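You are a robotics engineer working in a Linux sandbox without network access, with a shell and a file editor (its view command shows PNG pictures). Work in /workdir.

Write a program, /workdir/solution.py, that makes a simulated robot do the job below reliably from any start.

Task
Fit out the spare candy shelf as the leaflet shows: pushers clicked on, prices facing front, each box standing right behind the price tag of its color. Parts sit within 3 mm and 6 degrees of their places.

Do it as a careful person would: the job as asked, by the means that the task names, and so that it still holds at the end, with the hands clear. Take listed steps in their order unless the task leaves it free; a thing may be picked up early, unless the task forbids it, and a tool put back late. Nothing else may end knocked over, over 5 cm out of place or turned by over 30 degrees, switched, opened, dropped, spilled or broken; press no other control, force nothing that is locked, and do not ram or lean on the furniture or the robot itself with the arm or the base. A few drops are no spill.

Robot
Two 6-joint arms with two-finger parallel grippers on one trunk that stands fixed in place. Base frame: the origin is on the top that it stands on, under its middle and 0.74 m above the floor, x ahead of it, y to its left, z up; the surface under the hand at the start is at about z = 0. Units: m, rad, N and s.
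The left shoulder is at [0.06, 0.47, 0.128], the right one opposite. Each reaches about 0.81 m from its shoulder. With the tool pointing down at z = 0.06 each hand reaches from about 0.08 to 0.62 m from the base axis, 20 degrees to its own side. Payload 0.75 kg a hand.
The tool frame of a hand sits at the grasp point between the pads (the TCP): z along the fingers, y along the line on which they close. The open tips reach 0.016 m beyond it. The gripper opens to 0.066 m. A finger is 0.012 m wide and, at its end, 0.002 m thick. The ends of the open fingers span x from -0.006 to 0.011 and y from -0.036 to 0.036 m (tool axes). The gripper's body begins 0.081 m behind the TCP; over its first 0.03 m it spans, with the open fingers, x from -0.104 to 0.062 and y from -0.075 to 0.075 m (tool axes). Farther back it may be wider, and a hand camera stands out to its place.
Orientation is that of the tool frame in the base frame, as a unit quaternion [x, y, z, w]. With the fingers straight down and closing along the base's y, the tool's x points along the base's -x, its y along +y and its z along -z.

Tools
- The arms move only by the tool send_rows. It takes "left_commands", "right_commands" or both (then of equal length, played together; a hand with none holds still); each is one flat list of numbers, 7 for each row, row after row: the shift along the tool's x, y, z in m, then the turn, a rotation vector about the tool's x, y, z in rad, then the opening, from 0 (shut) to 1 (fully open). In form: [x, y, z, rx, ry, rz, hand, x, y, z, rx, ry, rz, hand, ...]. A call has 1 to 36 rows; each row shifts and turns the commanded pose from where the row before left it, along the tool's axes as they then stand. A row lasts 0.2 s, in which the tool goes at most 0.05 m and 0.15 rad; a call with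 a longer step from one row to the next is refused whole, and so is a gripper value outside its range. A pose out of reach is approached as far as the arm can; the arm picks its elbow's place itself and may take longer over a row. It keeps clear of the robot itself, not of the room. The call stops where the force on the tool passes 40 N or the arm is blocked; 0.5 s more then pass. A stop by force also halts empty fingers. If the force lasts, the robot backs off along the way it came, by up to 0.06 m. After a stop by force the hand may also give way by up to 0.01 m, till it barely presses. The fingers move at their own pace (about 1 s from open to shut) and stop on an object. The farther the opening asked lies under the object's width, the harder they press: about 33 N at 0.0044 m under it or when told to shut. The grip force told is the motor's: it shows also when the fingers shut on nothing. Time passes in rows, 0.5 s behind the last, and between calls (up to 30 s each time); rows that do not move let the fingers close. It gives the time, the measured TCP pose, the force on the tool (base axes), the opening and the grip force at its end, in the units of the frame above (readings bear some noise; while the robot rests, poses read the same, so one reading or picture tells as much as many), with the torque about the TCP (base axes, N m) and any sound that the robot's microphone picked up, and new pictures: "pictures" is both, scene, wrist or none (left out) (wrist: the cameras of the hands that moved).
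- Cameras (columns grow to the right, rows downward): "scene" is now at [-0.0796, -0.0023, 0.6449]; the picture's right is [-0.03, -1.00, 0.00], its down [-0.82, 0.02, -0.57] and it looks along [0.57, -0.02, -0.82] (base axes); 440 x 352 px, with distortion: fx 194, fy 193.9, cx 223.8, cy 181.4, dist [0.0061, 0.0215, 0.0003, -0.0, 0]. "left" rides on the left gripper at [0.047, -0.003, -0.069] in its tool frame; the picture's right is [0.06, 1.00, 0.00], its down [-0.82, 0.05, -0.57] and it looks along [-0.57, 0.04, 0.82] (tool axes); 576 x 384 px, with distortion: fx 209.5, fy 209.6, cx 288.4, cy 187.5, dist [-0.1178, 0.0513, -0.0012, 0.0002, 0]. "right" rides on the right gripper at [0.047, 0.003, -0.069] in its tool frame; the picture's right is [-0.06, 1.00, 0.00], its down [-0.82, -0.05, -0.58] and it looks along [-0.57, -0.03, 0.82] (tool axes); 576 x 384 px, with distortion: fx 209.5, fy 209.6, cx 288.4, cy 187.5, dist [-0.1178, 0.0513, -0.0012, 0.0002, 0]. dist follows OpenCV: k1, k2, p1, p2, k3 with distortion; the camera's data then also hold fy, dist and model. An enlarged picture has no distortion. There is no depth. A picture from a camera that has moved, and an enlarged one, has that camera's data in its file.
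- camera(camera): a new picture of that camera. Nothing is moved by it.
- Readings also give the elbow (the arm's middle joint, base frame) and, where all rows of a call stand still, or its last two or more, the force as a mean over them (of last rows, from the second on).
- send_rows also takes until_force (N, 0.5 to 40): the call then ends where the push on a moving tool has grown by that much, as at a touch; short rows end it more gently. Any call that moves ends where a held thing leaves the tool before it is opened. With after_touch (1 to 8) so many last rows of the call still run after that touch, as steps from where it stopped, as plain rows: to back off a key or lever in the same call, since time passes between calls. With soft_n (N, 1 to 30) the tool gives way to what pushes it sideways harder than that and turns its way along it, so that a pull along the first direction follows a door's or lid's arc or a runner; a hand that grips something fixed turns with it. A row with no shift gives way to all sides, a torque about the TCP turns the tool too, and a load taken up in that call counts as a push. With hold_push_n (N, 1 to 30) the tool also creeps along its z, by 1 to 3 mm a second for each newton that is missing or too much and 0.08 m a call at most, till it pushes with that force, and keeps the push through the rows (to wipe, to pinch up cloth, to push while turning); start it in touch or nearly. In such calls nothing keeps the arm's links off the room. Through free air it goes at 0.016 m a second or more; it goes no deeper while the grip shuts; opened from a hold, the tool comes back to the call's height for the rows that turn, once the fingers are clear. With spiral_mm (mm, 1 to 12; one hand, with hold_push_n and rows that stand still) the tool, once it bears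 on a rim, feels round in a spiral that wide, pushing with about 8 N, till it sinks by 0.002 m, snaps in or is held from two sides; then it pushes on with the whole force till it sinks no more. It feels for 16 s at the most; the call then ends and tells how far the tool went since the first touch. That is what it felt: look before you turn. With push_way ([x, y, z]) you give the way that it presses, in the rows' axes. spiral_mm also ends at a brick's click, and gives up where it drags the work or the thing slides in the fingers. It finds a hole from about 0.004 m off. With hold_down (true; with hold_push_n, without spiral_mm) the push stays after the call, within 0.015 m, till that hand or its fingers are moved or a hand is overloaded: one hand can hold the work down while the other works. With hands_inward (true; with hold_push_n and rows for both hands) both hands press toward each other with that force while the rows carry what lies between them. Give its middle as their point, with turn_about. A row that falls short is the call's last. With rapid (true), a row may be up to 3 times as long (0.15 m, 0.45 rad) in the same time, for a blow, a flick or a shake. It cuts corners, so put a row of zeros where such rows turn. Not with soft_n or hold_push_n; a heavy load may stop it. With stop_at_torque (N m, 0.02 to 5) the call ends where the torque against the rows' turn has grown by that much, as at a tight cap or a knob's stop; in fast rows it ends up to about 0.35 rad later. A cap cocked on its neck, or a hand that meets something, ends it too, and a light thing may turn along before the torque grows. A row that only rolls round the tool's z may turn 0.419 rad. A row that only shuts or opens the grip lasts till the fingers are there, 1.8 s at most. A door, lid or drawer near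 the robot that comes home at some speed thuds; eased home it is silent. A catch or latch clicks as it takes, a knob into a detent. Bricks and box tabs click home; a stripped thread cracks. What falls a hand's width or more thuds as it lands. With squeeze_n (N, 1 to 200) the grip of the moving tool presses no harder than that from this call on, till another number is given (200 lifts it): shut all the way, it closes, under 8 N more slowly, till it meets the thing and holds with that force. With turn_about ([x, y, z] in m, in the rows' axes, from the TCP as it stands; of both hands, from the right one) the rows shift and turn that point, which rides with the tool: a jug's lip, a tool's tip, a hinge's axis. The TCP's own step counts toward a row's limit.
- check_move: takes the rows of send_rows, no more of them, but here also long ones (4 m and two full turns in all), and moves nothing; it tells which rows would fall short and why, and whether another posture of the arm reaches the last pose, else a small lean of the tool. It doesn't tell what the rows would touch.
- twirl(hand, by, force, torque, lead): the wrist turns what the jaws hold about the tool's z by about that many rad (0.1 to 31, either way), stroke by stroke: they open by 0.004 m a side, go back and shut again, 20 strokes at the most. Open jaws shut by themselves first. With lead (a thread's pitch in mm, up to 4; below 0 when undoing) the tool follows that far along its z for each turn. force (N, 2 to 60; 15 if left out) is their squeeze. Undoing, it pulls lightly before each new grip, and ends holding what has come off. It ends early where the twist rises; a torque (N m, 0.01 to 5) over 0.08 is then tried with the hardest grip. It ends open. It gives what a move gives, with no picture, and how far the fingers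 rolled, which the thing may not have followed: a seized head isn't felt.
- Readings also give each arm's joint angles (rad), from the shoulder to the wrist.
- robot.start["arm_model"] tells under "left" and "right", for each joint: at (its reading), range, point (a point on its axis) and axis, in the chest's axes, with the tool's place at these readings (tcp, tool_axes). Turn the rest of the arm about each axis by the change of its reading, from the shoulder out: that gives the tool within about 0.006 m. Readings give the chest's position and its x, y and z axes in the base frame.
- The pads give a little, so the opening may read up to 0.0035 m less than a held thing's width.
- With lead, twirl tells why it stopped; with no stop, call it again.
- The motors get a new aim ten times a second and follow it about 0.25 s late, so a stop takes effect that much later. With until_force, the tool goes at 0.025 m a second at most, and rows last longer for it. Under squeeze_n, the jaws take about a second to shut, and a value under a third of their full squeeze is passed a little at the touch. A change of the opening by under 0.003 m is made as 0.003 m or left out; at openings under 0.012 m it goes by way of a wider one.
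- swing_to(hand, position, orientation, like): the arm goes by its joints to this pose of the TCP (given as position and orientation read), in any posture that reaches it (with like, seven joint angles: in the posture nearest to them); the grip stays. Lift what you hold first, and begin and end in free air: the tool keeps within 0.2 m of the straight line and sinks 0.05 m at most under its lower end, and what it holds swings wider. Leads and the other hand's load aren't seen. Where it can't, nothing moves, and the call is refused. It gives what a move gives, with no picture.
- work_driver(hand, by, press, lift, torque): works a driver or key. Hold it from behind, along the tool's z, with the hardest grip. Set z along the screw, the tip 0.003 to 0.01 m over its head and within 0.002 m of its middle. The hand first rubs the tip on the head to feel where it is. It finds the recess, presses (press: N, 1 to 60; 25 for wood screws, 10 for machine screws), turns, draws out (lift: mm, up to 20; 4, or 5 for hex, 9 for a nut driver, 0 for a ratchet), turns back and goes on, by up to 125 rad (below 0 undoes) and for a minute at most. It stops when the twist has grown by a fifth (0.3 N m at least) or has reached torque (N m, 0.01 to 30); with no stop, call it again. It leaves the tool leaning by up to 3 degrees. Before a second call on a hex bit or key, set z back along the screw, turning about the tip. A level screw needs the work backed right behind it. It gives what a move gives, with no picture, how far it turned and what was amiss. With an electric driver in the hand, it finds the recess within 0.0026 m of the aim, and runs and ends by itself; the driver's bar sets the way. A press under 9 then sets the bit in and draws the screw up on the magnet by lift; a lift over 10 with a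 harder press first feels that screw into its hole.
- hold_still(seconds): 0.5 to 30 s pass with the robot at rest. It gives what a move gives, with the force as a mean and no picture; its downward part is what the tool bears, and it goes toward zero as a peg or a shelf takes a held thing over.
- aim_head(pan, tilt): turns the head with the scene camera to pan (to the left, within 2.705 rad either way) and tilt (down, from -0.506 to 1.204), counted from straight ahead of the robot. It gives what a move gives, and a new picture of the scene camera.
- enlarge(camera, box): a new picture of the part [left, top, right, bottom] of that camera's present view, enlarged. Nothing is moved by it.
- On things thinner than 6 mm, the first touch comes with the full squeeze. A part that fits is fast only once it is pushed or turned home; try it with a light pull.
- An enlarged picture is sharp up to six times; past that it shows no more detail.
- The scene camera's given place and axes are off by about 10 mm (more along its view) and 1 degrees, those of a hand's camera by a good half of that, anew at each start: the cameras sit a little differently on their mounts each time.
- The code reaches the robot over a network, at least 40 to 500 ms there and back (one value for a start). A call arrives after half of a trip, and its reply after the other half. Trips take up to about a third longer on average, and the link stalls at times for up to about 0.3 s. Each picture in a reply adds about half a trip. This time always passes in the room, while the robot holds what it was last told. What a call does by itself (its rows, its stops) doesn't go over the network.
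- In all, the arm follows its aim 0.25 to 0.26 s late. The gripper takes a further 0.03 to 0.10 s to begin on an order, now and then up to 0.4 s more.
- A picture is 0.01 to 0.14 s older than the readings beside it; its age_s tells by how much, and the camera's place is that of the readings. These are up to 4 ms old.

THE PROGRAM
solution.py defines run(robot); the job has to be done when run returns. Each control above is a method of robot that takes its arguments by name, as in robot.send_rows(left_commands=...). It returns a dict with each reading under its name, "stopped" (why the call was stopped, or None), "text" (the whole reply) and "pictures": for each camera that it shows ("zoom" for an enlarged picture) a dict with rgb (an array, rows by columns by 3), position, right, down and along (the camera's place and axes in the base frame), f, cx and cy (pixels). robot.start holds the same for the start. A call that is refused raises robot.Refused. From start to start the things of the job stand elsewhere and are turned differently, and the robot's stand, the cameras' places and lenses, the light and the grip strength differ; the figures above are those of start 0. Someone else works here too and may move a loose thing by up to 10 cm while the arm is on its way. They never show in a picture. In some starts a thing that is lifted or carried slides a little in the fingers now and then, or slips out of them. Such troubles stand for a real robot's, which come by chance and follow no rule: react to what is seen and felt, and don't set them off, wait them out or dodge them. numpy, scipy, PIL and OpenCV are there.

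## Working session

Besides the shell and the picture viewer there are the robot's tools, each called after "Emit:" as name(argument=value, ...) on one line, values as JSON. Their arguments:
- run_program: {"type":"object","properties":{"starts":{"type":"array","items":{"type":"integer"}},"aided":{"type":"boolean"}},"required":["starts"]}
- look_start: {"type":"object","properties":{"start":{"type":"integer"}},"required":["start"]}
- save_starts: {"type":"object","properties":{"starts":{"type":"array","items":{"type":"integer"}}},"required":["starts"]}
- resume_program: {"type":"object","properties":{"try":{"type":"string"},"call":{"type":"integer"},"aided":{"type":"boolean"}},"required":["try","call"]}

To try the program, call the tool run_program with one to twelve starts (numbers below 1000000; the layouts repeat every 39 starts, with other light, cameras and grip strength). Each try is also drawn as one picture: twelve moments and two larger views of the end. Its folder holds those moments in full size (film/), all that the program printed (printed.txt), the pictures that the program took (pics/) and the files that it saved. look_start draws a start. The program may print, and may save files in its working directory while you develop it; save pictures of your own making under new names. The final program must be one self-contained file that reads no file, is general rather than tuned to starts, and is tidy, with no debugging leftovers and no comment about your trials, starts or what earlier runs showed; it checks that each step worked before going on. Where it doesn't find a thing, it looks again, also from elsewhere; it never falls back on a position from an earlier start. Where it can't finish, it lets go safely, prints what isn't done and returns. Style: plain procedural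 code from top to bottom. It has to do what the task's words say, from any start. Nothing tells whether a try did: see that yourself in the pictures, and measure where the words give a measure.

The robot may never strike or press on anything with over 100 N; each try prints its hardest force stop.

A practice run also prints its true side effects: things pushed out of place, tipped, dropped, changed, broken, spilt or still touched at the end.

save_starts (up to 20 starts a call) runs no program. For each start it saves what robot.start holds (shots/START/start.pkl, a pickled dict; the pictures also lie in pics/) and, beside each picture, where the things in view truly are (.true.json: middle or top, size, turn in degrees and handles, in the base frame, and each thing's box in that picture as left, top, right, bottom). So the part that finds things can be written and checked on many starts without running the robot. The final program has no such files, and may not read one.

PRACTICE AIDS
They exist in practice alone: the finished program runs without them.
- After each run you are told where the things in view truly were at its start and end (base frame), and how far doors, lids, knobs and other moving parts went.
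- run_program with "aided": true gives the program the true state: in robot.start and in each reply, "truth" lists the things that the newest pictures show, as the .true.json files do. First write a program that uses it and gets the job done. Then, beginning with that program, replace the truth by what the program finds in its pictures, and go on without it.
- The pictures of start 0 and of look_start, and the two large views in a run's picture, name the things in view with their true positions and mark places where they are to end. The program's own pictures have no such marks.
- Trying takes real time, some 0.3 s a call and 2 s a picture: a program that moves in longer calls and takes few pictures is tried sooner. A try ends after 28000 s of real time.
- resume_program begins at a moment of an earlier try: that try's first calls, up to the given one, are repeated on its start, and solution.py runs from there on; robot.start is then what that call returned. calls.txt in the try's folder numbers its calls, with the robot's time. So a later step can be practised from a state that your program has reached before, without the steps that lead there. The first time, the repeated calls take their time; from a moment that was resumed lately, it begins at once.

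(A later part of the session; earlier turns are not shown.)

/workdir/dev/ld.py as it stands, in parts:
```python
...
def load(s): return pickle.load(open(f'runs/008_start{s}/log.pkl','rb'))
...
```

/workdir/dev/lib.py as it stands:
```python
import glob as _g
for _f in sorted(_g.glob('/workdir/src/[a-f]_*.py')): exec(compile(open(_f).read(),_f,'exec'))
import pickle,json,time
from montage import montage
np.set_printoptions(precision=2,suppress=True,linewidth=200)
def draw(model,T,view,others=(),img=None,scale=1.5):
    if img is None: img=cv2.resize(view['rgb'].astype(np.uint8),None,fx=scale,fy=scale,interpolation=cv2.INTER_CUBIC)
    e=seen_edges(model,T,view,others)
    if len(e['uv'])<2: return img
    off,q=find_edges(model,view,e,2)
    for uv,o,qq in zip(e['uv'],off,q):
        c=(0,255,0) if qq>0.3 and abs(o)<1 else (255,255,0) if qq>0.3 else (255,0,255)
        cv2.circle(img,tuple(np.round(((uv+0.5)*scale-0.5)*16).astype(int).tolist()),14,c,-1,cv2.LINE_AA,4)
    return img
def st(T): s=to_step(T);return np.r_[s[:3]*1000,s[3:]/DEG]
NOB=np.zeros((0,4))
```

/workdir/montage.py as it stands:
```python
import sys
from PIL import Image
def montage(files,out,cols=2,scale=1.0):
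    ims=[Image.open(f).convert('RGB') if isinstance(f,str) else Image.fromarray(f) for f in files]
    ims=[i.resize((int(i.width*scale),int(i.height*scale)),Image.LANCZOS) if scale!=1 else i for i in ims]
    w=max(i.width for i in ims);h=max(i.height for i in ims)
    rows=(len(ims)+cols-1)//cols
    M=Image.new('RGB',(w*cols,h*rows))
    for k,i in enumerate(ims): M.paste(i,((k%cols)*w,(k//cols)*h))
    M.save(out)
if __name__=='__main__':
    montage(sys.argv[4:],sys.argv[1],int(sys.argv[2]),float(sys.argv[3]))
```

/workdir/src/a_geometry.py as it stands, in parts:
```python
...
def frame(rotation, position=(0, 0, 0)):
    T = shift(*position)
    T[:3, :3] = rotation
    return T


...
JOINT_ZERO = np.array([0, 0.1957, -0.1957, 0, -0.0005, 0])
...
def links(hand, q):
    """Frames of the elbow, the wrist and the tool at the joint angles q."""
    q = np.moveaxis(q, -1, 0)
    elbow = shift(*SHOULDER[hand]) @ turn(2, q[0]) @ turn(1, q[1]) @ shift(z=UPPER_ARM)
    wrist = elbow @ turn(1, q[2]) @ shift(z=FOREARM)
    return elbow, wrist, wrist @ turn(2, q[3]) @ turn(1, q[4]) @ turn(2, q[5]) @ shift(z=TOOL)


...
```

```bash
cd /workdir && cat > dev/a11.py <<'EOF'
exec(open('dev/lib.py').read())
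import sys
L=pickle.load(open('runs/011_start0/log.pkl','rb'))
h='right'
def raw(r): return np.array(r[h+'_joint angles'])[[0,1,3,4,5,6]]+JOINT_ZERO
def pose(r): return frame(Rotation.from_quat(r[h+'_orientation']).as_matrix(),r[h+'_position'])
def d(A,B): return np.r_[(B[:3,3]-A[:3,3])*1000,Rotation.from_matrix(B[:3,:3]@A[:3,:3].T).as_rotvec()*1000]
f=lambda v,w=5,p=1:' '.join('%*.*f'%(w,p,x) for x in v)
if __name__=='__main__':
  print(L[0][3])
  for tag in sys.argv[1:]:
    M=[l for l in L if l[0]==tag];l0=M[0]
    for t,a,q,r in M:
        print(t,'cmd',f(d(links(h,l0[1])[2],links(h,a)[2])[[2,4]]),'| raw',f((raw(r)-raw(l0[3]))*1000,3,0),'| pose',f(d(pose(l0[3]),pose(r)),4),'| F',f(r[h+'_mean force'],4),'| T',f(r[h+'_torque'],5,2))
EOF
python3 dev/a11.py pitch
```

```text
{'right_position': [0.3006, -0.1512, 0.1523], 'right_orientation': [0.479, 0.877, -0.013, 0.004], 'right_wrist_force': [2.1, 2.5, 0.1], 'right_mean force': [2.15, 3.16, 0.36], 'right_torque': [0.03, -0.09, -0.03], 'right_grip_width': 0.066, 'right_gripper_force': 0.0, 'right_joint angles': [0.93, 0.173, 0.0, 1.604, -0.01, 1.389, 1.93], 'right_elbow': [0.126, -0.3821, 0.413], "right joints allow a turn about the tool's z of": [1.047, -4.887]}
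pitch cmd   0.0   0.0 | raw   0   0   0   0   0   0 | pose  0.0  0.0  0.0  0.0  0.0  0.0 | F  2.1  3.2  0.4 | T  0.03 -0.09 -0.03
pitch cmd  -0.0   1.0 | raw   0   0   0   0   0   0 | pose  0.0  0.0  0.0  0.0  0.0  0.0 | F  3.3  5.0  1.1 | T  0.01 -0.06 -0.05
pitch cmd  -0.0   2.0 | raw   0   0   0   0   0   0 | pose  0.0  0.0  0.0  0.0  0.0  0.0 | F  3.5  5.1  1.0 | T -0.02 -0.07 -0.01
pitch cmd  -0.0   3.0 | raw   0   0   0   8   9  -3 | pose -2.4 -0.8  0.2 -0.4 11.7  0.8 | F -0.1  1.2 -0.6 | T  0.04 -0.10 -0.05
pitch cmd  -0.0   4.0 | raw   0   0   0   8   9  -3 | pose -2.4 -0.8  0.2 -0.4 11.7  0.8 | F -0.3  0.8 -0.7 | T  0.02 -0.09 -0.07
pitch cmd  -0.0   5.0 | raw   0   0   0   8   9  -3 | pose -2.4 -0.8  0.2 -0.4 11.7  0.8 | F -0.1  0.9 -0.7 | T  0.01 -0.10 -0.03
pitch cmd  -0.0   6.0 | raw   0   0   0   8   9  -3 | pose -2.4 -0.8  0.2 -0.4 11.7  0.8 | F -0.1  0.8 -0.6 | T  0.01 -0.06 -0.05
pitch cmd  -0.0   7.0 | raw   0   0   0   8   9  -3 | pose -2.4 -0.8  0.2 -0.4 11.7  0.8 | F -0.1  0.9 -0.7 | T -0.01 -0.13 -0.05
pitch cmd  -0.0   8.0 | raw   0   0   0   8   9  -3 | pose -2.4 -0.8  0.2 -0.4 11.7  0.8 | F -0.2  0.9 -0.9 | T  0.01 -0.07 -0.03
pitch cmd  -0.0   9.0 | raw   0   0   0   8   9  -3 | pose -2.4 -0.8  0.2 -0.4 11.7  0.8 | F -0.2  0.9 -0.6 | T  0.01 -0.09 -0.04
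pitch cmd  -0.0  10.0 | raw  -1   0   0   8   9  -5 | pose -2.1 -1.0  0.2 -0.5 11.7  2.6 | F  0.3  1.4 -0.3 | T  0.05 -0.10 -0.07
pitch cmd  -0.0  11.0 | raw  -1   0   0   8   9  -5 | pose -2.1 -1.0  0.2 -0.5 11.7  2.6 | F  0.1  1.3 -0.3 | T  0.03 -0.09 -0.07
pitch cmd  -0.0  12.0 | raw  -1   0   0   8   9  -5 | pose -2.1 -1.0  0.2 -0.5 11.7  2.6 | F  0.3  1.5 -0.4 | T  0.02 -0.08 -0.06
pitch cmd  -0.0  13.0 | raw  -1   0   0   8   9  -5 | pose -2.0 -1.0  0.2 -0.5 11.7  2.6 | F  0.0  1.6 -0.4 | T  0.03 -0.10 -0.04
pitch cmd  -0.0  12.0 | raw  -1   0   0   8   9  -5 | pose -2.1 -1.1  0.2 -0.5 11.7  2.6 | F  0.1  0.8 -0.5 | T  0.01 -0.07 -0.01
pitch cmd  -0.0  11.0 | raw  -1   0   0   8   9  -5 | pose -2.1 -1.1  0.2 -0.5 11.7  2.6 | F -0.1  0.6 -0.4 | T  0.04 -0.07 -0.02
pitch cmd  -0.0  10.0 | raw  -1   0   0   8   9  -5 | pose -2.1 -1.1  0.2 -0.5 11.7  2.6 | F  1.6  3.0  0.4 | T -0.01 -0.09 -0.01
pitch cmd  -0.0   9.0 | raw  -1   0   0   8  12  -5 | pose -2.4 -1.3  0.1 -4.0 13.6  2.5 | F -0.3  0.4 -1.1 | T  0.04 -0.09  0.02
pitch cmd  -0.0   8.0 | raw  -1   0   0   8  12  -5 | pose -2.4 -1.3  0.1 -4.0 13.6  2.5 | F  0.4  1.7 -0.5 | T  0.00 -0.08 -0.03
pitch cmd  -0.0   7.0 | raw  -1   0   0   8  12  -5 | pose -2.4 -1.3  0.1 -4.0 13.6  2.5 | F  0.8  1.7 -0.6 | T -0.01 -0.07 -0.04
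pitch cmd  -0.0   6.0 | raw  -1   0   0   8  12  -5 | pose -2.4 -1.3  0.1 -4.0 13.6  2.5 | F -0.5  0.2 -1.4 | T  0.00 -0.10 -0.06
pitch cmd  -0.0   5.0 | raw  -1   0   0   8  12  -5 | pose -2.4 -1.3  0.1 -4.0 13.6  2.5 | F -0.1  1.1 -0.2 | T -0.11 -0.03 -0.04
pitch cmd  -0.0   4.0 | raw  -1   0   0   8  12  -5 | pose -2.4 -1.3  0.1 -4.0 13.6  2.5 | F -1.2 -1.0 -0.8 | T -0.06 -0.02 -0.05
pitch cmd  -0.0   3.0 | raw  -1   0   0   8  11  -5 | pose -2.3 -1.2  0.1 -4.0 13.6  2.5 | F  1.1  2.5  0.7 | T -0.10 -0.04 -0.03
pitch cmd  -0.0   2.0 | raw  -1   0   0   8  11  -5 | pose -2.3 -1.2  0.1 -4.0 13.6  2.5 | F  1.3  2.7  0.6 | T -0.06  0.02  0.00
pitch cmd  -0.0   1.0 | raw  -1   0   2   8   4  -5 | pose -1.7 -0.6 -0.5 -0.5 11.7  2.6 | F  3.6  5.7  1.2 | T -0.09  0.03 -0.06
pitch cmd  -0.0   0.0 | raw  -1   0   2   8   4  -5 | pose -1.7 -0.6 -0.5 -0.5 11.7  2.6 | F  3.5  5.9  1.1 | T -0.07  0.06 -0.08
pitch cmd  -0.0  -1.0 | raw  -1   0   2   8   4  -5 | pose -1.7 -0.6 -0.5 -0.5 11.7  2.6 | F  3.6  5.8  1.0 | T -0.08  0.05 -0.02
pitch cmd  -0.0  -2.0 | raw  -1   0   2   8   4  -7 | pose -1.7 -0.6 -0.5 -0.4 11.7  5.3 | F  1.1  2.6 -0.3 | T -0.01 -0.05 -0.07
pitch cmd  -0.0  -3.0 | raw  -1   0   2   8   4  -7 | pose -1.7 -0.6 -0.5 -0.4 11.7  5.3 | F  1.0  2.6 -0.4 | T  0.02 -0.06 -0.08
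pitch cmd  -0.0  -4.0 | raw  -1   0   2   8   4  -7 | pose -1.7 -0.6 -0.5 -0.4 11.7  5.3 | F  1.0  2.5 -0.3 | T  0.04 -0.03 -0.11
pitch cmd  -0.0  -5.0 | raw  -1   0   2   8   4  -7 | pose -1.7 -0.6 -0.5 -0.4 11.7  5.3 | F  0.9  2.5 -0.2 | T  0.02 -0.04 -0.04
pitch cmd  -0.0  -6.0 | raw  -1  -2   7   3  -7  -3 | pose -0.8 -0.7 -1.5  3.7  2.6  2.7 | F  4.5  6.5  1.0 | T -0.02  0.13  0.09
pitch cmd  -0.0  -7.0 | raw  -1  -2   7   3  -7  -3 | pose -0.8 -0.7 -1.5  3.7  2.6  0.9 | F  4.4  5.7  0.8 | T -0.02  0.09  0.03
pitch cmd  -0.0  -8.0 | raw  -1  -2   7   3  -7  -3 | pose -0.8 -0.7 -1.5  3.7  2.6  0.9 | F  4.4  5.7  0.7 | T -0.03  0.07  0.07
pitch cmd  -0.0  -9.0 | raw  -1  -2   7   3  -7  -3 | pose -0.8 -0.7 -1.5  3.7  2.6  0.9 | F  4.4  5.8  0.6 | T  0.01  0.10  0.06
pitch cmd  -0.0 -10.0 | raw  -1  -2   7   3  -7  -3 | pose -0.8 -0.7 -1.5  3.7  2.6  0.9 | F  4.4  5.8  0.7 | T -0.02  0.09  0.07
pitch cmd  -0.0 -11.0 | raw  -1  -2   7   3  -7  -3 | pose -0.8 -0.7 -1.5  3.7  2.6  0.9 | F  4.4  5.8  0.9 | T -0.05  0.11  0.02
pitch cmd  -0.0 -12.0 | raw  -1  -2   7   3  -7  -3 | pose -0.8 -0.7 -1.5  3.7  2.6  0.9 | F  4.4  5.9  0.6 | T -0.06  0.08  0.07
pitch cmd  -0.0 -13.0 | raw  -1  -2   7   3  -7  -3 | pose -0.8 -0.7 -1.5  3.7  2.6  0.9 | F  4.3  5.8  1.0 | T -0.02  0.11  0.06
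pitch cmd  -0.0 -14.0 | raw  -1  -2   7   3  -7  -3 | pose -0.8 -0.7 -1.5  3.7  2.6  0.9 | F  4.1  5.8  0.6 | T -0.03  0.10  0.08
pitch cmd  -0.0 -15.0 | raw  -1  -4  10  -7 -10   0 | pose  0.6 -1.6 -1.9 -1.1 -6.2  0.1 | F  5.1  6.3  0.8 | T -0.09  0.01  0.08
pitch cmd  -0.0 -14.0 | raw  -1  -4  10  -7 -10   0 | pose  0.6 -1.6 -1.9 -1.1 -6.2  0.1 | F  5.2  6.0  0.9 | T -0.10 -0.01  0.03
pitch cmd  -0.0 -13.0 | raw  -1  -4  10  -7 -10   0 | pose  0.6 -1.6 -1.9 -1.1 -6.2  0.1 | F  5.1  6.2  1.0 | T -0.09 -0.03  0.05
pitch cmd  -0.0 -12.0 | raw  -1  -4  10  -7 -10   0 | pose  0.6 -1.6 -1.9 -1.1 -6.2  0.1 | F  5.0  6.4  1.1 | T -0.08 -0.02  0.03
pitch cmd  -0.0 -11.0 | raw  -1  -4  10  -7 -10   0 | pose  0.6 -1.6 -1.9 -1.1 -6.2  0.1 | F  5.0  6.2  1.0 | T -0.10  0.02  0.04
pitch cmd  -0.0 -10.0 | raw  -1  -4  10  -2 -10   0 | pose -0.4 -1.4 -2.0  2.6 -3.7  1.0 | F  2.3  2.9 -0.7 | T  0.01 -0.11 -0.01
pitch cmd  -0.0  -9.0 | raw  -1  -4  10  -2 -10   0 | pose -0.4 -1.4 -2.0  2.6 -3.7  1.0 | F  2.0  3.0 -0.8 | T  0.04 -0.12  0.00
pitch cmd  -0.0  -8.0 | raw  -1  -4  10  -2 -10   0 | pose -0.4 -1.4 -2.0  2.6 -3.7  1.0 | F  2.8  3.8 -0.3 | T  0.02 -0.07 -0.04
pitch cmd  -0.0  -7.0 | raw  -1  -4  10  -2 -10   0 | pose -0.4 -1.4 -2.0  2.6 -3.7  1.0 | F  2.8  3.7 -0.2 | T -0.01 -0.08  0.02
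pitch cmd  -0.0  -6.0 | raw  -1  -4  10  -2 -10   0 | pose -0.4 -1.4 -2.0  2.6 -3.7  1.0 | F  2.9  3.7 -0.3 | T  0.00 -0.06  0.00
pitch cmd  -0.0  -5.0 | raw  -1  -4  10  -2   0   0 | pose -1.4 -2.9 -1.8 -7.0  3.8 -1.8 | F -0.1  0.4 -1.7 | T  0.05 -0.09  0.02
pitch cmd  -0.0  -4.0 | raw  -1  -4  10  -2   0   0 | pose -1.4 -2.9 -1.8 -7.0  3.8 -1.8 | F -0.4 -0.6 -1.9 | T  0.02 -0.08  0.01
pitch cmd  -0.0  -3.0 | raw  -1  -4  10  -2   0   0 | pose -1.4 -2.9 -1.8 -7.0  3.8 -1.8 | F -0.4 -0.3 -1.6 | T -0.02 -0.07  0.03
pitch cmd  -0.0  -2.0 | raw  -1  -4  10  -2   0   0 | pose -1.4 -2.9 -1.8 -7.0  3.8 -1.8 | F  0.2  0.3 -0.8 | T -0.08  0.01  0.03
pitch cmd  -0.0  -1.0 | raw  -1  -4  10  -2   0   0 | pose -1.4 -2.9 -1.8 -7.0  3.8 -1.8 | F  0.4  0.3 -0.7 | T -0.07  0.01  0.01
```

```bash
cd /workdir && python3 dev/a11.py z0.1 | tail -n +2 | cut -c1-130; python3 dev/a11.py z0.4 | tail -n +2 | cut -c1-130 | head -56
```

```text
z0.1 cmd   0.0   0.0 | raw   0   0   0   0   0   0 | pose  0.0  0.0  0.0  0.0  0.0  0.0 | F  2.8  4.5  0.1 | T  0.06 -0.09 -0.04
z0.1 cmd   0.1  -0.0 | raw   0   0   0   0   2   0 | pose -0.1 -0.2  0.0  0.0  0.0  0.0 | F  1.2  2.0 -1.0 | T  0.01 -0.08 -0.02
z0.1 cmd   0.2   0.0 | raw   0   0   0   0   2   0 | pose -0.1 -0.2  0.0  0.0  0.0  0.0 | F  1.7  2.5 -0.7 | T  0.02 -0.11 -0.01
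z0.1 cmd   0.3   0.0 | raw   0   0   0   0   2   0 | pose -0.1 -0.2  0.0  0.0  0.0  0.0 | F  2.9  4.4  0.3 | T -0.01 -0.06 -0.06
z0.1 cmd   0.4   0.0 | raw   0   0   0   5   5  -3 | pose -1.2  0.1  0.3  1.2  6.3  2.6 | F  2.5  4.4 -0.4 | T  0.01 -0.13 -0.08
z0.1 cmd   0.5   0.0 | raw   0   0   0   5   5  -3 | pose -1.2  0.1  0.3  1.2  6.3  2.6 | F  2.4  4.5 -0.6 | T -0.02 -0.13 -0.06
z0.1 cmd   0.6   0.0 | raw   0   0   0   5   5  -3 | pose -1.2  0.1  0.3  1.2  6.3  2.6 | F  2.2  4.3 -0.3 | T  0.00 -0.06 -0.07
z0.1 cmd   0.7   0.0 | raw   0   0   0   5   5  -3 | pose -1.2  0.1  0.3  1.2  6.3  2.6 | F  2.6  4.4 -0.5 | T  0.02 -0.07 -0.05
z0.1 cmd   0.8   0.0 | raw   0   0   0   5   5  -3 | pose -1.2  0.1  0.3  1.2  6.3  2.6 | F  2.3  4.4 -0.5 | T  0.05 -0.10 -0.06
z0.1 cmd   0.9  -0.0 | raw   0   0   0   5   5  -3 | pose -1.3  0.0  0.3 -0.6  7.2  2.6 | F  1.8  3.5 -0.7 | T  0.04 -0.09 -0.07
z0.1 cmd   1.0  -0.0 | raw   0   0   0   5   5  -3 | pose -1.3  0.0  0.3 -0.6  7.2  2.6 | F  1.9  3.6 -0.5 | T  0.03 -0.09 -0.04
z0.1 cmd   1.1  -0.0 | raw   0   0   0   5   5  -3 | pose -1.3  0.0  0.3 -0.6  7.2  2.6 | F  1.7  3.3 -0.7 | T -0.01 -0.08 -0.06
z0.1 cmd   1.2   0.0 | raw   0   0   0   5   5  -3 | pose -1.3  0.0  0.3 -0.6  7.2  2.6 | F  1.8  3.6 -0.8 | T  0.02 -0.12 -0.04
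z0.1 cmd   1.3  -0.0 | raw   0   0   0   5   5  -3 | pose -1.3  0.0  0.4 -0.6  7.2  2.6 | F  1.6  3.4 -0.6 | T  0.04 -0.11 -0.02
z0.1 cmd   1.4  -0.0 | raw   0   0   0   7   9  -3 | pose -2.0 -0.7  0.2 -1.4  9.9  2.6 | F  0.0  1.0 -2.0 | T  0.02 -0.10 -0.01
z0.1 cmd   1.3   0.0 | raw   0   0   0   7   9  -3 | pose -2.0 -0.7  0.2 -1.4  9.9  2.6 | F  0.2  0.8 -2.1 | T  0.04 -0.08 -0.02
z0.1 cmd   1.2   0.0 | raw   0   0   0   7   9  -3 | pose -2.0 -0.7  0.2 -1.4  9.9  2.6 | F  0.1  0.9 -2.2 | T  0.05 -0.15 -0.01
z0.1 cmd   1.1   0.0 | raw   0   0   0   7   9  -3 | pose -2.0 -0.7  0.2 -1.4  9.9  2.6 | F  0.2  0.9 -2.0 | T  0.07 -0.09 -0.01
z0.1 cmd   1.0   0.0 | raw   0   0   0   7   9  -3 | pose -2.0 -0.7  0.2 -1.4  9.9  2.6 | F -0.0  0.7 -2.2 | T  0.01 -0.10 -0.03
z0.1 cmd   0.9   0.0 | raw   0   0   0   7   9  -3 | pose -2.0 -0.6  0.2 -1.4  9.9  2.6 | F  0.9  2.7 -0.8 | T -0.12  0.01 -0.03
z0.1 cmd   0.8   0.0 | raw   0   0   0   7   9  -3 | pose -2.0 -0.6  0.2 -1.4  9.9  2.6 | F  1.1  2.5 -0.6 | T -0.14 -0.01 -0.04
z0.1 cmd   0.7   0.0 | raw   0   0   0   7   9  -3 | pose -2.0 -0.6  0.2 -1.4  9.9  2.6 | F  1.0  2.7 -0.9 | T -0.08  0.00 -0.02
z0.1 cmd   0.6   0.0 | raw   0   0   0   7   9  -3 | pose -2.0 -0.6  0.2 -1.4  9.9  2.6 | F  1.1  2.6 -0.8 | T -0.09  0.01 -0.05
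z0.1 cmd   0.5   0.0 | raw   0   0   0   7   9  -3 | pose -2.0 -0.6  0.2 -1.4  9.9  2.6 | F  1.6  3.2 -1.1 | T  0.01 -0.09 -0.01
z0.1 cmd   0.4   0.0 | raw   0   0   0   7   9  -3 | pose -1.9 -0.5  0.2 -2.3  8.2  2.6 | F  2.2  3.6 -0.3 | T -0.06  0.02 -0.01
z0.1 cmd   0.3   0.0 | raw   0   0   0   7   9  -3 | pose -1.9 -0.5  0.2 -2.3  8.2  2.6 | F  2.3  3.8 -0.1 | T -0.10 -0.03 -0.02
z0.1 cmd   0.2   0.0 | raw   0   0   0   7   9  -3 | pose -1.9 -0.5  0.2 -2.3  8.2  2.6 | F  2.2  3.7 -0.4 | T -0.07 -0.03  0.01
z0.1 cmd   0.1   0.0 | raw   0   0   0   7   5  -3 | pose -1.2 -0.1  0.3 -0.6  7.2  2.6 | F  2.7  4.1  0.6 | T -0.05 -0.02 -0.01
z0.1 cmd   0.0   0.0 | raw   0   0   0   7   5  -3 | pose -1.2 -0.1  0.3 -0.6  7.2  2.6 | F  2.6  4.4  0.4 | T -0.07  0.02 -0.04
z0.1 cmd  -0.1   0.0 | raw   0   0   0   7   5  -3 | pose -1.2 -0.1  0.3 -0.6  7.2  2.6 | F  2.4  4.1  0.3 | T -0.07 -0.02 -0.02
z0.1 cmd  -0.2   0.0 | raw   0   0   0   7   5  -3 | pose -1.2 -0.1  0.3 -0.6  7.2  2.6 | F  2.6  4.3  0.6 | T -0.09  0.01 -0.01
z0.1 cmd  -0.3   0.0 | raw   0   0   0   7   5  -3 | pose -1.2 -0.1  0.3 -0.6  7.2  2.6 | F  2.7  4.3  0.2 | T -0.12  0.02  0.02
z0.1 cmd  -0.4   0.0 | raw   0   0   0   7   5  -3 | pose -1.2 -0.1  0.3 -0.6  7.2  2.6 | F  2.6  4.0  0.5 | T -0.07  0.00  0.00
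z0.1 cmd  -0.5   0.0 | raw   0   0   0   7   5  -3 | pose -1.1 -0.1  0.3 -0.6  7.2  2.6 | F  2.7  4.6  0.4 | T -0.09 -0.03 -0.03
z0.1 cmd  -0.6   0.0 | raw  -2   0   0   7   2  -5 | pose -0.4 -0.1  0.2  2.9  5.3  2.6 | F  3.3  5.7  1.3 | T -0.11 -0.04 -0.01
z0.1 cmd  -0.7   0.0 | raw  -2   0   0   7   2  -5 | pose -0.4 -0.1  0.2  2.9  5.3  2.6 | F  3.1  4.8  1.2 | T -0.09  0.00  0.02
z0.1 cmd  -0.8   0.0 | raw  -2   0   0   7   2  -5 | pose -0.4 -0.1  0.2  2.9  5.3  2.6 | F  3.2  4.7  1.1 | T -0.10 -0.01  0.00
z0.1 cmd  -0.9   0.0 | raw  -2   0   2   7   0  -5 | pose -0.6 -0.3 -0.3  2.9  5.3  2.6 | F  4.0  5.5  1.2 | T -0.12  0.02  0.00
z0.1 cmd  -1.0   0.0 | raw  -2   0   2   7   0  -5 | pose -0.6 -0.3 -0.3  2.9  5.3  2.6 | F  3.9  5.5  1.0 | T -0.07 -0.02  0.04
z0.1 cmd  -1.1   0.0 | raw  -2   0   2   7   0  -5 | pose -0.6 -0.3 -0.3  2.9  5.3  2.6 | F  4.0  5.5  1.0 | T -0.09 -0.01  0.01
z0.1 cmd  -1.2   0.0 | raw  -2   0   2   7   0  -5 | pose -0.6 -0.3 -0.3  2.9  5.3  2.6 | F  4.1  5.3  0.9 | T -0.06  0.00  0.01
z0.1 cmd  -1.3   0.0 | raw  -2   0   2   7   0  -5 | pose -0.6 -0.3 -0.3  2.9  5.3  2.6 | F  4.1  5.5  0.9 | T -0.07  0.03  0.03
z0.1 cmd  -1.4   0.0 | raw  -2   0   2   7   0  -5 | pose -0.6 -0.3 -0.3  2.9  5.3  2.6 | F  4.0  5.5  1.2 | T -0.12 -0.04  0.01
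z0.1 cmd  -1.5   0.0 | raw  -2   0   2   7   0  -5 | pose -0.4 -0.2 -0.3  2.9  5.3  2.6 | F  3.3  4.5  0.9 | T -0.07  0.00  0.03
z0.1 cmd  -1.6   0.0 | raw  -2   0   2   7   0  -5 | pose -0.4 -0.2 -0.3  2.9  5.3  2.6 | F  3.5  4.7  1.0 | T -0.12 -0.02  0.10
z0.1 cmd  -1.5   0.0 | raw  -2   0   2   7   0  -5 | pose -0.4 -0.2 -0.3  2.9  5.3  2.6 | F  3.5  4.6  1.1 | T -0.14  0.03  0.05
z0.1 cmd  -1.4   0.0 | raw  -2   0   2   7   0  -5 | pose -0.4 -0.2 -0.3  2.9  5.3  2.6 | F  3.5  4.3  1.0 | T -0.09  0.02  0.07
z0.1 cmd  -1.3   0.0 | raw  -2   0   2   7   0  -5 | pose -0.5 -0.2 -0.3  2.9  5.3  2.6 | F  3.2  4.8  0.9 | T -0.05  0.03 -0.01
z0.1 cmd  -1.2   0.0 | raw  -2   0   4   7  -2  -5 | pose -0.5 -0.2 -0.9  2.9  5.3  2.6 | F  3.9  5.5  1.1 | T -0.07  0.00 -0.01
z0.1 cmd  -1.1   0.0 | raw  -2   0   4   7  -2  -5 | pose -0.5 -0.2 -0.9  2.9  5.3  2.6 | F  2.2  3.3  0.6 | T -0.11 -0.01  0.04
z0.1 cmd  -1.0   0.0 | raw  -2   0   4   7  -2  -5 | pose -0.5 -0.2 -0.9  2.9  5.3  2.6 | F  1.5  2.2 -0.6 | T  0.05 -0.12  0.00
z0.1 cmd  -0.9   0.0 | raw  -2   0   4   7  -2  -5 | pose -0.5 -0.2 -0.9  2.9  5.3  2.6 | F  1.3  2.1 -0.3 | T  0.03 -0.13  0.02
z0.1 cmd  -0.8   0.0 | raw  -2   0   4   7  -2  -5 | pose -0.5 -0.2 -0.9  2.9  5.3  2.6 | F  1.5  2.3 -0.6 | T  0.09 -0.06  0.00
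z0.1 cmd  -0.7   0.0 | raw  -2   0   4   7  -2  -5 | pose -0.5 -0.2 -0.9  2.9  5.3  2.6 | F  1.1  2.1 -0.7 | T  0.03 -0.08  0.02
z0.1 cmd  -0.6   0.0 | raw  -2   0   4   7  -2  -5 | pose -0.5 -0.2 -0.9  2.9  5.3  2.6 | F  1.5  1.9 -0.7 | T  0.00 -0.11  0.04
z0.1 cmd  -0.5   0.0 | raw  -2   0   4   7  -2  -5 | pose -0.5 -0.2 -0.9  2.9  5.3  2.6 | F  1.2  2.1 -0.8 | T  0.00 -0.13  0.02
z0.1 cmd  -0.4   0.0 | raw  -2   0   4   7   2  -5 | pose -1.2 -0.9 -0.8 -0.6  7.2  2.6 | F  0.6  1.5 -1.4 | T  0.02 -0.10 -0.01
z0.1 cmd  -0.3   0.0 | raw  -2   0   4   7   2  -5 | pose -1.2 -0.9 -0.8 -0.6  7.2  2.6 | F  0.7  1.7 -1.2 | T -0.01 -0.11 -0.01
z0.1 cmd  -0.2   0.0 | raw  -2   0   4   7   2  -5 | pose -1.2 -0.9 -0.8 -0.6  7.2  2.6 | F  0.8  1.7 -1.1 | T -0.01 -0.06 -0.01
z0.1 cmd  -0.1   0.0 | raw  -2   0   4   7   2  -5 | pose -1.2 -0.9 -0.8 -0.6  7.2  2.6 | F  0.8  1.7 -1.1 | T  0.00 -0.10 -0.03
z0.4 cmd   0.0   0.0 | raw   0   0   0   0   0   0 | pose  0.0  0.0  0.0  0.0  0.0  0.0 | F  3.1  5.7 -0.7 | T  0.05 -0.07 -0.05
z0.4 cmd   0.4   0.0 | raw   0  -2   0   0   0   0 | pose  0.1 -0.1  1.1  3.5 -1.9 -0.0 | F  4.1  6.5  0.5 | T -0.03 -0.08 -0.06
z0.4 cmd   0.8   0.0 | raw   0  -2   0   0   0   0 | pose  0.1 -0.1  1.1  3.5 -1.9 -0.0 | F  4.5  6.7  0.7 | T  0.02 -0.05 -0.01
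z0.4 cmd   1.2  -0.0 | raw   0  -2   0   0   0   0 | pose  0.1 -0.1  1.1  3.5 -1.9 -0.0 | F  4.3  6.6  0.6 | T -0.03 -0.05 -0.02
z0.4 cmd   1.6   0.0 | raw   0  -4   0   0   4   0 | pose -0.2 -0.5  1.6  1.8 -1.0 -0.0 | F  3.6  5.8  0.1 | T  0.09 -0.11 -0.01
z0.4 cmd   2.0   0.0 | raw   0  -4   0   0   4   0 | pose -0.1 -0.5  1.6  1.8 -1.0 -0.0 | F  3.7  6.5  0.2 | T -0.07 -0.06 -0.07
z0.4 cmd   2.4   0.0 | raw   0  -4   0   0   4   0 | pose -0.2 -0.7  1.5  0.0  0.0  0.0 | F  3.1  5.6 -0.3 | T  0.00 -0.07 -0.06
z0.4 cmd   2.8   0.0 | raw   0  -4   0   0   5   0 | pose -0.3 -0.8  1.5  0.0  0.0  0.0 | F  2.4  4.2 -0.8 | T  0.02 -0.09 -0.04
z0.4 cmd   3.2  -0.0 | raw   0  -4   0   0   9   0 | pose -0.7 -1.4  1.5 -1.8  1.0  0.0 | F  1.8  3.7 -1.7 | T  0.05 -0.08 -0.05
z0.4 cmd   3.6   0.0 | raw   0  -6   0   0   7   0 | pose -0.6 -1.3  2.2  1.0  1.8 -0.0 | F  2.8  4.6 -0.8 | T  0.00 -0.07 -0.05
z0.4 cmd   4.0   0.0 | raw   0  -6   0   0  10   0 | pose -0.8 -1.6  2.2 -3.5  1.9  0.0 | F  1.6  2.9 -1.7 | T  0.02 -0.09  0.00
z0.4 cmd   4.4   0.0 | raw   0  -6   0   0  10   0 | pose -0.8 -1.6  2.2 -3.5  1.9  0.0 | F  1.6  3.0 -1.8 | T  0.01 -0.07  0.00
z0.4 cmd   4.8   0.0 | raw   0  -6   0   0  10   0 | pose -0.8 -1.6  2.2 -3.5  1.9  0.0 | F  1.9  3.2 -1.8 | T  0.01 -0.10 -0.02
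z0.4 cmd   5.2  -0.0 | raw   0  -6   0   0  12   0 | pose -1.4 -2.0  2.3 -2.6  3.7 -0.0 | F  1.2  2.4 -2.2 | T  0.03 -0.09 -0.02
z0.4 cmd   5.6  -0.0 | raw   0  -6   0   0  12   0 | pose -1.4 -2.0  2.3 -2.6  3.7 -0.0 | F  1.4  2.2 -2.1 | T  0.02 -0.13  0.03
z0.4 cmd   6.0  -0.0 | raw   0  -6   0   0  12   0 | pose -1.4 -2.0  2.3 -2.6  3.7 -0.0 | F  1.4  2.5 -2.3 | T  0.04 -0.09  0.02
z0.4 cmd   6.4  -0.0 | raw   0  -6   0   0  12   0 | pose -1.4 -2.0  2.3 -2.6  3.7 -0.0 | F  1.5  2.5 -2.3 | T  0.04 -0.11 -0.01
z0.4 cmd   6.8  -0.0 | raw   0  -6   0   0  16   0 | pose -1.8 -2.5  2.5 -6.1  5.6 -0.0 | F -0.6 -0.2 -3.6 | T  0.01 -0.06 -0.03
z0.4 cmd   7.2  -0.0 | raw   0  -6  -2   0  19   0 | pose -2.1 -3.1  3.0 -7.8  6.5 -0.0 | F -0.3  0.5 -4.0 | T  0.01 -0.12 -0.03
z0.4 cmd   7.6   0.0 | raw   0  -6  -5   0  21   0 | pose -1.7 -2.4  4.2 -6.1  5.6 -0.0 | F -0.5 -0.0 -3.5 | T  0.01 -0.08 -0.02
z0.4 cmd   8.0  -0.0 | raw   0  -6  -5   0  21   0 | pose -1.7 -2.4  4.2 -6.1  5.6 -0.0 | F -0.8 -0.0 -3.5 | T  0.06 -0.09 -0.04
z0.4 cmd   8.4   0.0 | raw   0  -6  -5   0  21   0 | pose -1.7 -2.4  4.2 -6.1  5.6 -0.0 | F -0.8 -0.1 -3.4 | T  0.03 -0.11 -0.02
z0.4 cmd   8.8  -0.0 | raw   0  -6  -9   0  26   0 | pose -1.5 -2.2  5.1 -6.1  5.6 -0.0 | F -0.3 -0.3 -3.5 | T -0.01 -0.08 -0.03
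z0.4 cmd   9.2  -0.0 | raw   0  -6  -9   0  26   0 | pose -1.5 -2.2  5.1 -6.1  5.6 -0.0 | F  0.2  1.9 -2.8 | T  0.02 -0.06 -0.05
z0.4 cmd   9.6   0.0 | raw   0  -6  -9   0  26   0 | pose -1.5 -2.2  5.1 -6.1  5.6 -0.0 | F  0.9  1.3 -3.1 | T  0.05 -0.09 -0.02
z0.4 cmd  10.0   0.0 | raw   0  -6 -10   0  30   0 | pose -1.8 -2.3  6.0 -8.6  9.3 -0.1 | F  0.1  0.5 -3.6 | T  0.04 -0.11  0.00
z0.4 cmd  10.4   0.0 | raw   0  -6 -10   0  30   0 | pose -1.8 -2.3  6.0 -8.6  9.3 -0.1 | F -0.3  0.2 -3.4 | T  0.02 -0.08  0.04
z0.4 cmd  10.8   0.0 | raw   0  -9 -10   0  33   0 | pose -2.2 -3.0  7.1 -7.8  6.5 -0.0 | F  0.4  1.0 -3.8 | T  0.06 -0.07 -0.02
z0.4 cmd  11.2   0.0 | raw   0  -9 -14   0  35   0 | pose -2.0 -2.8  7.8 -7.8  6.5 -0.0 | F  0.0  0.1 -3.5 | T -0.01 -0.05  0.03
z0.4 cmd  11.6   0.0 | raw   0  -9 -16   0  35   0 | pose -1.5 -2.6  8.1 -6.1  5.6 -0.0 | F -0.9 -0.5 -3.5 | T  0.03 -0.09 -0.06
z0.4 cmd  12.0   0.0 | raw   0  -9 -16   0  35   0 | pose -1.7 -2.8  8.1 -7.8  6.5 -0.0 | F -0.2  1.1 -3.4 | T  0.03 -0.10 -0.04
z0.4 cmd  12.4   0.0 | raw   0  -9 -16   0  35   0 | pose -1.7 -2.8  8.2 -7.8  6.5 -0.0 | F -0.2  1.0 -3.2 | T  0.05 -0.10 -0.07
z0.4 cmd  12.8   0.0 | raw   0  -9 -16   0  38   0 | pose -1.9 -2.9  8.7 -9.6  7.5 -0.0 | F -0.4  0.7 -4.1 | T  0.04 -0.06 -0.05
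z0.4 cmd  13.2  -0.0 | raw   0  -9 -19   0  40   0 | pose -1.6 -2.5 10.0 -6.1  5.6 -0.0 | F -0.5 -0.0 -3.7 | T  0.01 -0.11 -0.06
z0.4 cmd  13.6  -0.0 | raw   0  -9 -19   0  40   0 | pose -1.6 -2.5 10.0 -6.1  5.6 -0.0 | F -0.8 -0.2 -3.6 | T  0.06 -0.11 -0.04
z0.4 cmd  14.0  -0.0 | raw   0  -9 -19   0  40   0 | pose -1.6 -2.5 10.1 -6.1  5.6 -0.0 | F -1.2 -0.1 -3.8 | T  0.05 -0.04 -0.04
z0.4 cmd  13.6  -0.0 | raw   0  -9 -19   0  40   0 | pose -1.6 -2.5 10.1 -6.1  5.6 -0.0 | F -0.5  0.4 -3.0 | T -0.06 -0.03 -0.08
z0.4 cmd  13.2  -0.0 | raw   0  -9 -19   0  40   0 | pose -1.6 -2.5 10.1 -6.1  5.6 -0.0 | F -0.6  0.4 -2.4 | T -0.03 -0.06 -0.07
z0.4 cmd  12.8  -0.0 | raw   0  -9 -19   0  40   0 | pose -1.6 -2.5 10.1 -6.1  5.6 -0.0 | F  0.8  1.8 -2.0 | T -0.12 -0.02 -0.06
z0.4 cmd  12.4  -0.0 | raw   0  -9 -19   0  37   0 | pose -1.2 -2.0 10.0 -4.3  4.6 -0.0 | F  1.4  3.0 -1.4 | T -0.08 -0.01 -0.07
z0.4 cmd  12.0  -0.0 | raw   0 -11 -19   0  37   0 | pose -1.1 -2.0 10.4 -2.6  3.7 -0.0 | F  1.5  3.5 -1.7 | T -0.01 -0.11 -0.02
z0.4 cmd  11.6  -0.0 | raw   0 -11 -21   0  37   0 | pose -0.9 -1.8 10.4 -3.5  1.9  0.0 | F  1.7  2.1 -1.2 | T -0.09  0.00  0.05
z0.4 cmd  11.2  -0.0 | raw   0 -11 -19   0  35   0 | pose -0.9 -1.7 10.4 -3.5  1.9  0.0 | F  2.0  4.1 -0.5 | T -0.09  0.01 -0.05
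z0.4 cmd  10.8  -0.0 | raw   0 -11 -21   0  35   0 | pose -0.7 -1.5 10.4  1.0  1.8 -0.0 | F  0.5  1.4 -0.8 | T -0.09  0.00 -0.02
z0.4 cmd  10.4  -0.0 | raw   0 -11 -21   0  35   0 | pose -0.7 -1.5 10.4  1.0  1.8 -0.0 | F  0.2  1.3 -0.9 | T -0.02  0.01 -0.05
z0.4 cmd  10.0  -0.0 | raw   0 -11 -21   0  35   0 | pose -0.7 -1.5 10.4  1.0  1.8 -0.0 | F  0.1  1.4 -1.3 | T -0.08  0.00  0.00
z0.4 cmd   9.6  -0.0 | raw   0 -11 -21   0  31   0 | pose -0.6 -0.9 10.5  0.0  0.0  0.0 | F  0.4  1.0 -0.9 | T -0.10 -0.01 -0.02
z0.4 cmd   9.2  -0.0 | raw   0 -11 -21   0  31   0 | pose -0.6 -0.9 10.5  0.0  0.0  0.0 | F  0.0  0.9 -0.9 | T -0.11  0.02  0.02
z0.4 cmd   8.8  -0.0 | raw   0 -11 -21   0  30   0 | pose -0.5 -0.8 10.5  1.8 -1.0 -0.0 | F  1.9  3.0  0.1 | T -0.09 -0.04  0.04
z0.4 cmd   8.4  -0.0 | raw   0 -11 -21   0  26   0 | pose -0.1 -0.4 10.4  5.3 -2.9 -0.0 | F  1.9  3.4  0.3 | T -0.10  0.02 -0.04
z0.4 cmd   8.0  -0.0 | raw   0 -11 -19   0  23   0 | pose  0.3  0.1 10.4  8.8 -4.8 -0.0 | F  2.4  4.2  1.2 | T -0.07  0.02 -0.03
z0.4 cmd   7.6  -0.0 | raw   0 -11 -21   0  23   0 | pose  0.3  0.1 10.4  8.8 -4.8 -0.0 | F  2.3  3.8  1.1 | T -0.09  0.00 -0.01
z0.4 cmd   7.2  -0.0 | raw   0 -11 -16   0  19   0 | pose  0.0 -0.1  8.9  7.0 -3.8 -0.0 | F  3.3  4.6  1.5 | T -0.02 -0.06  0.00
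z0.4 cmd   6.8  -0.0 | raw   0 -11 -16   0  19   0 | pose  0.0 -0.1  8.9  7.0 -3.8 -0.0 | F  2.0  3.5  0.4 | T -0.02 -0.08  0.05
z0.4 cmd   6.4   0.0 | raw   0 -11 -16   0  17   0 | pose  0.2  0.0  8.9  8.8 -4.8 -0.0 | F  2.9  4.4  0.9 | T -0.07  0.03 -0.03
z0.4 cmd   6.0   0.0 | raw   0 -11 -16   0  17   0 | pose  0.2  0.0  8.9  8.8 -4.8 -0.0 | F  3.0  4.4  1.3 | T -0.10  0.02 -0.04
```

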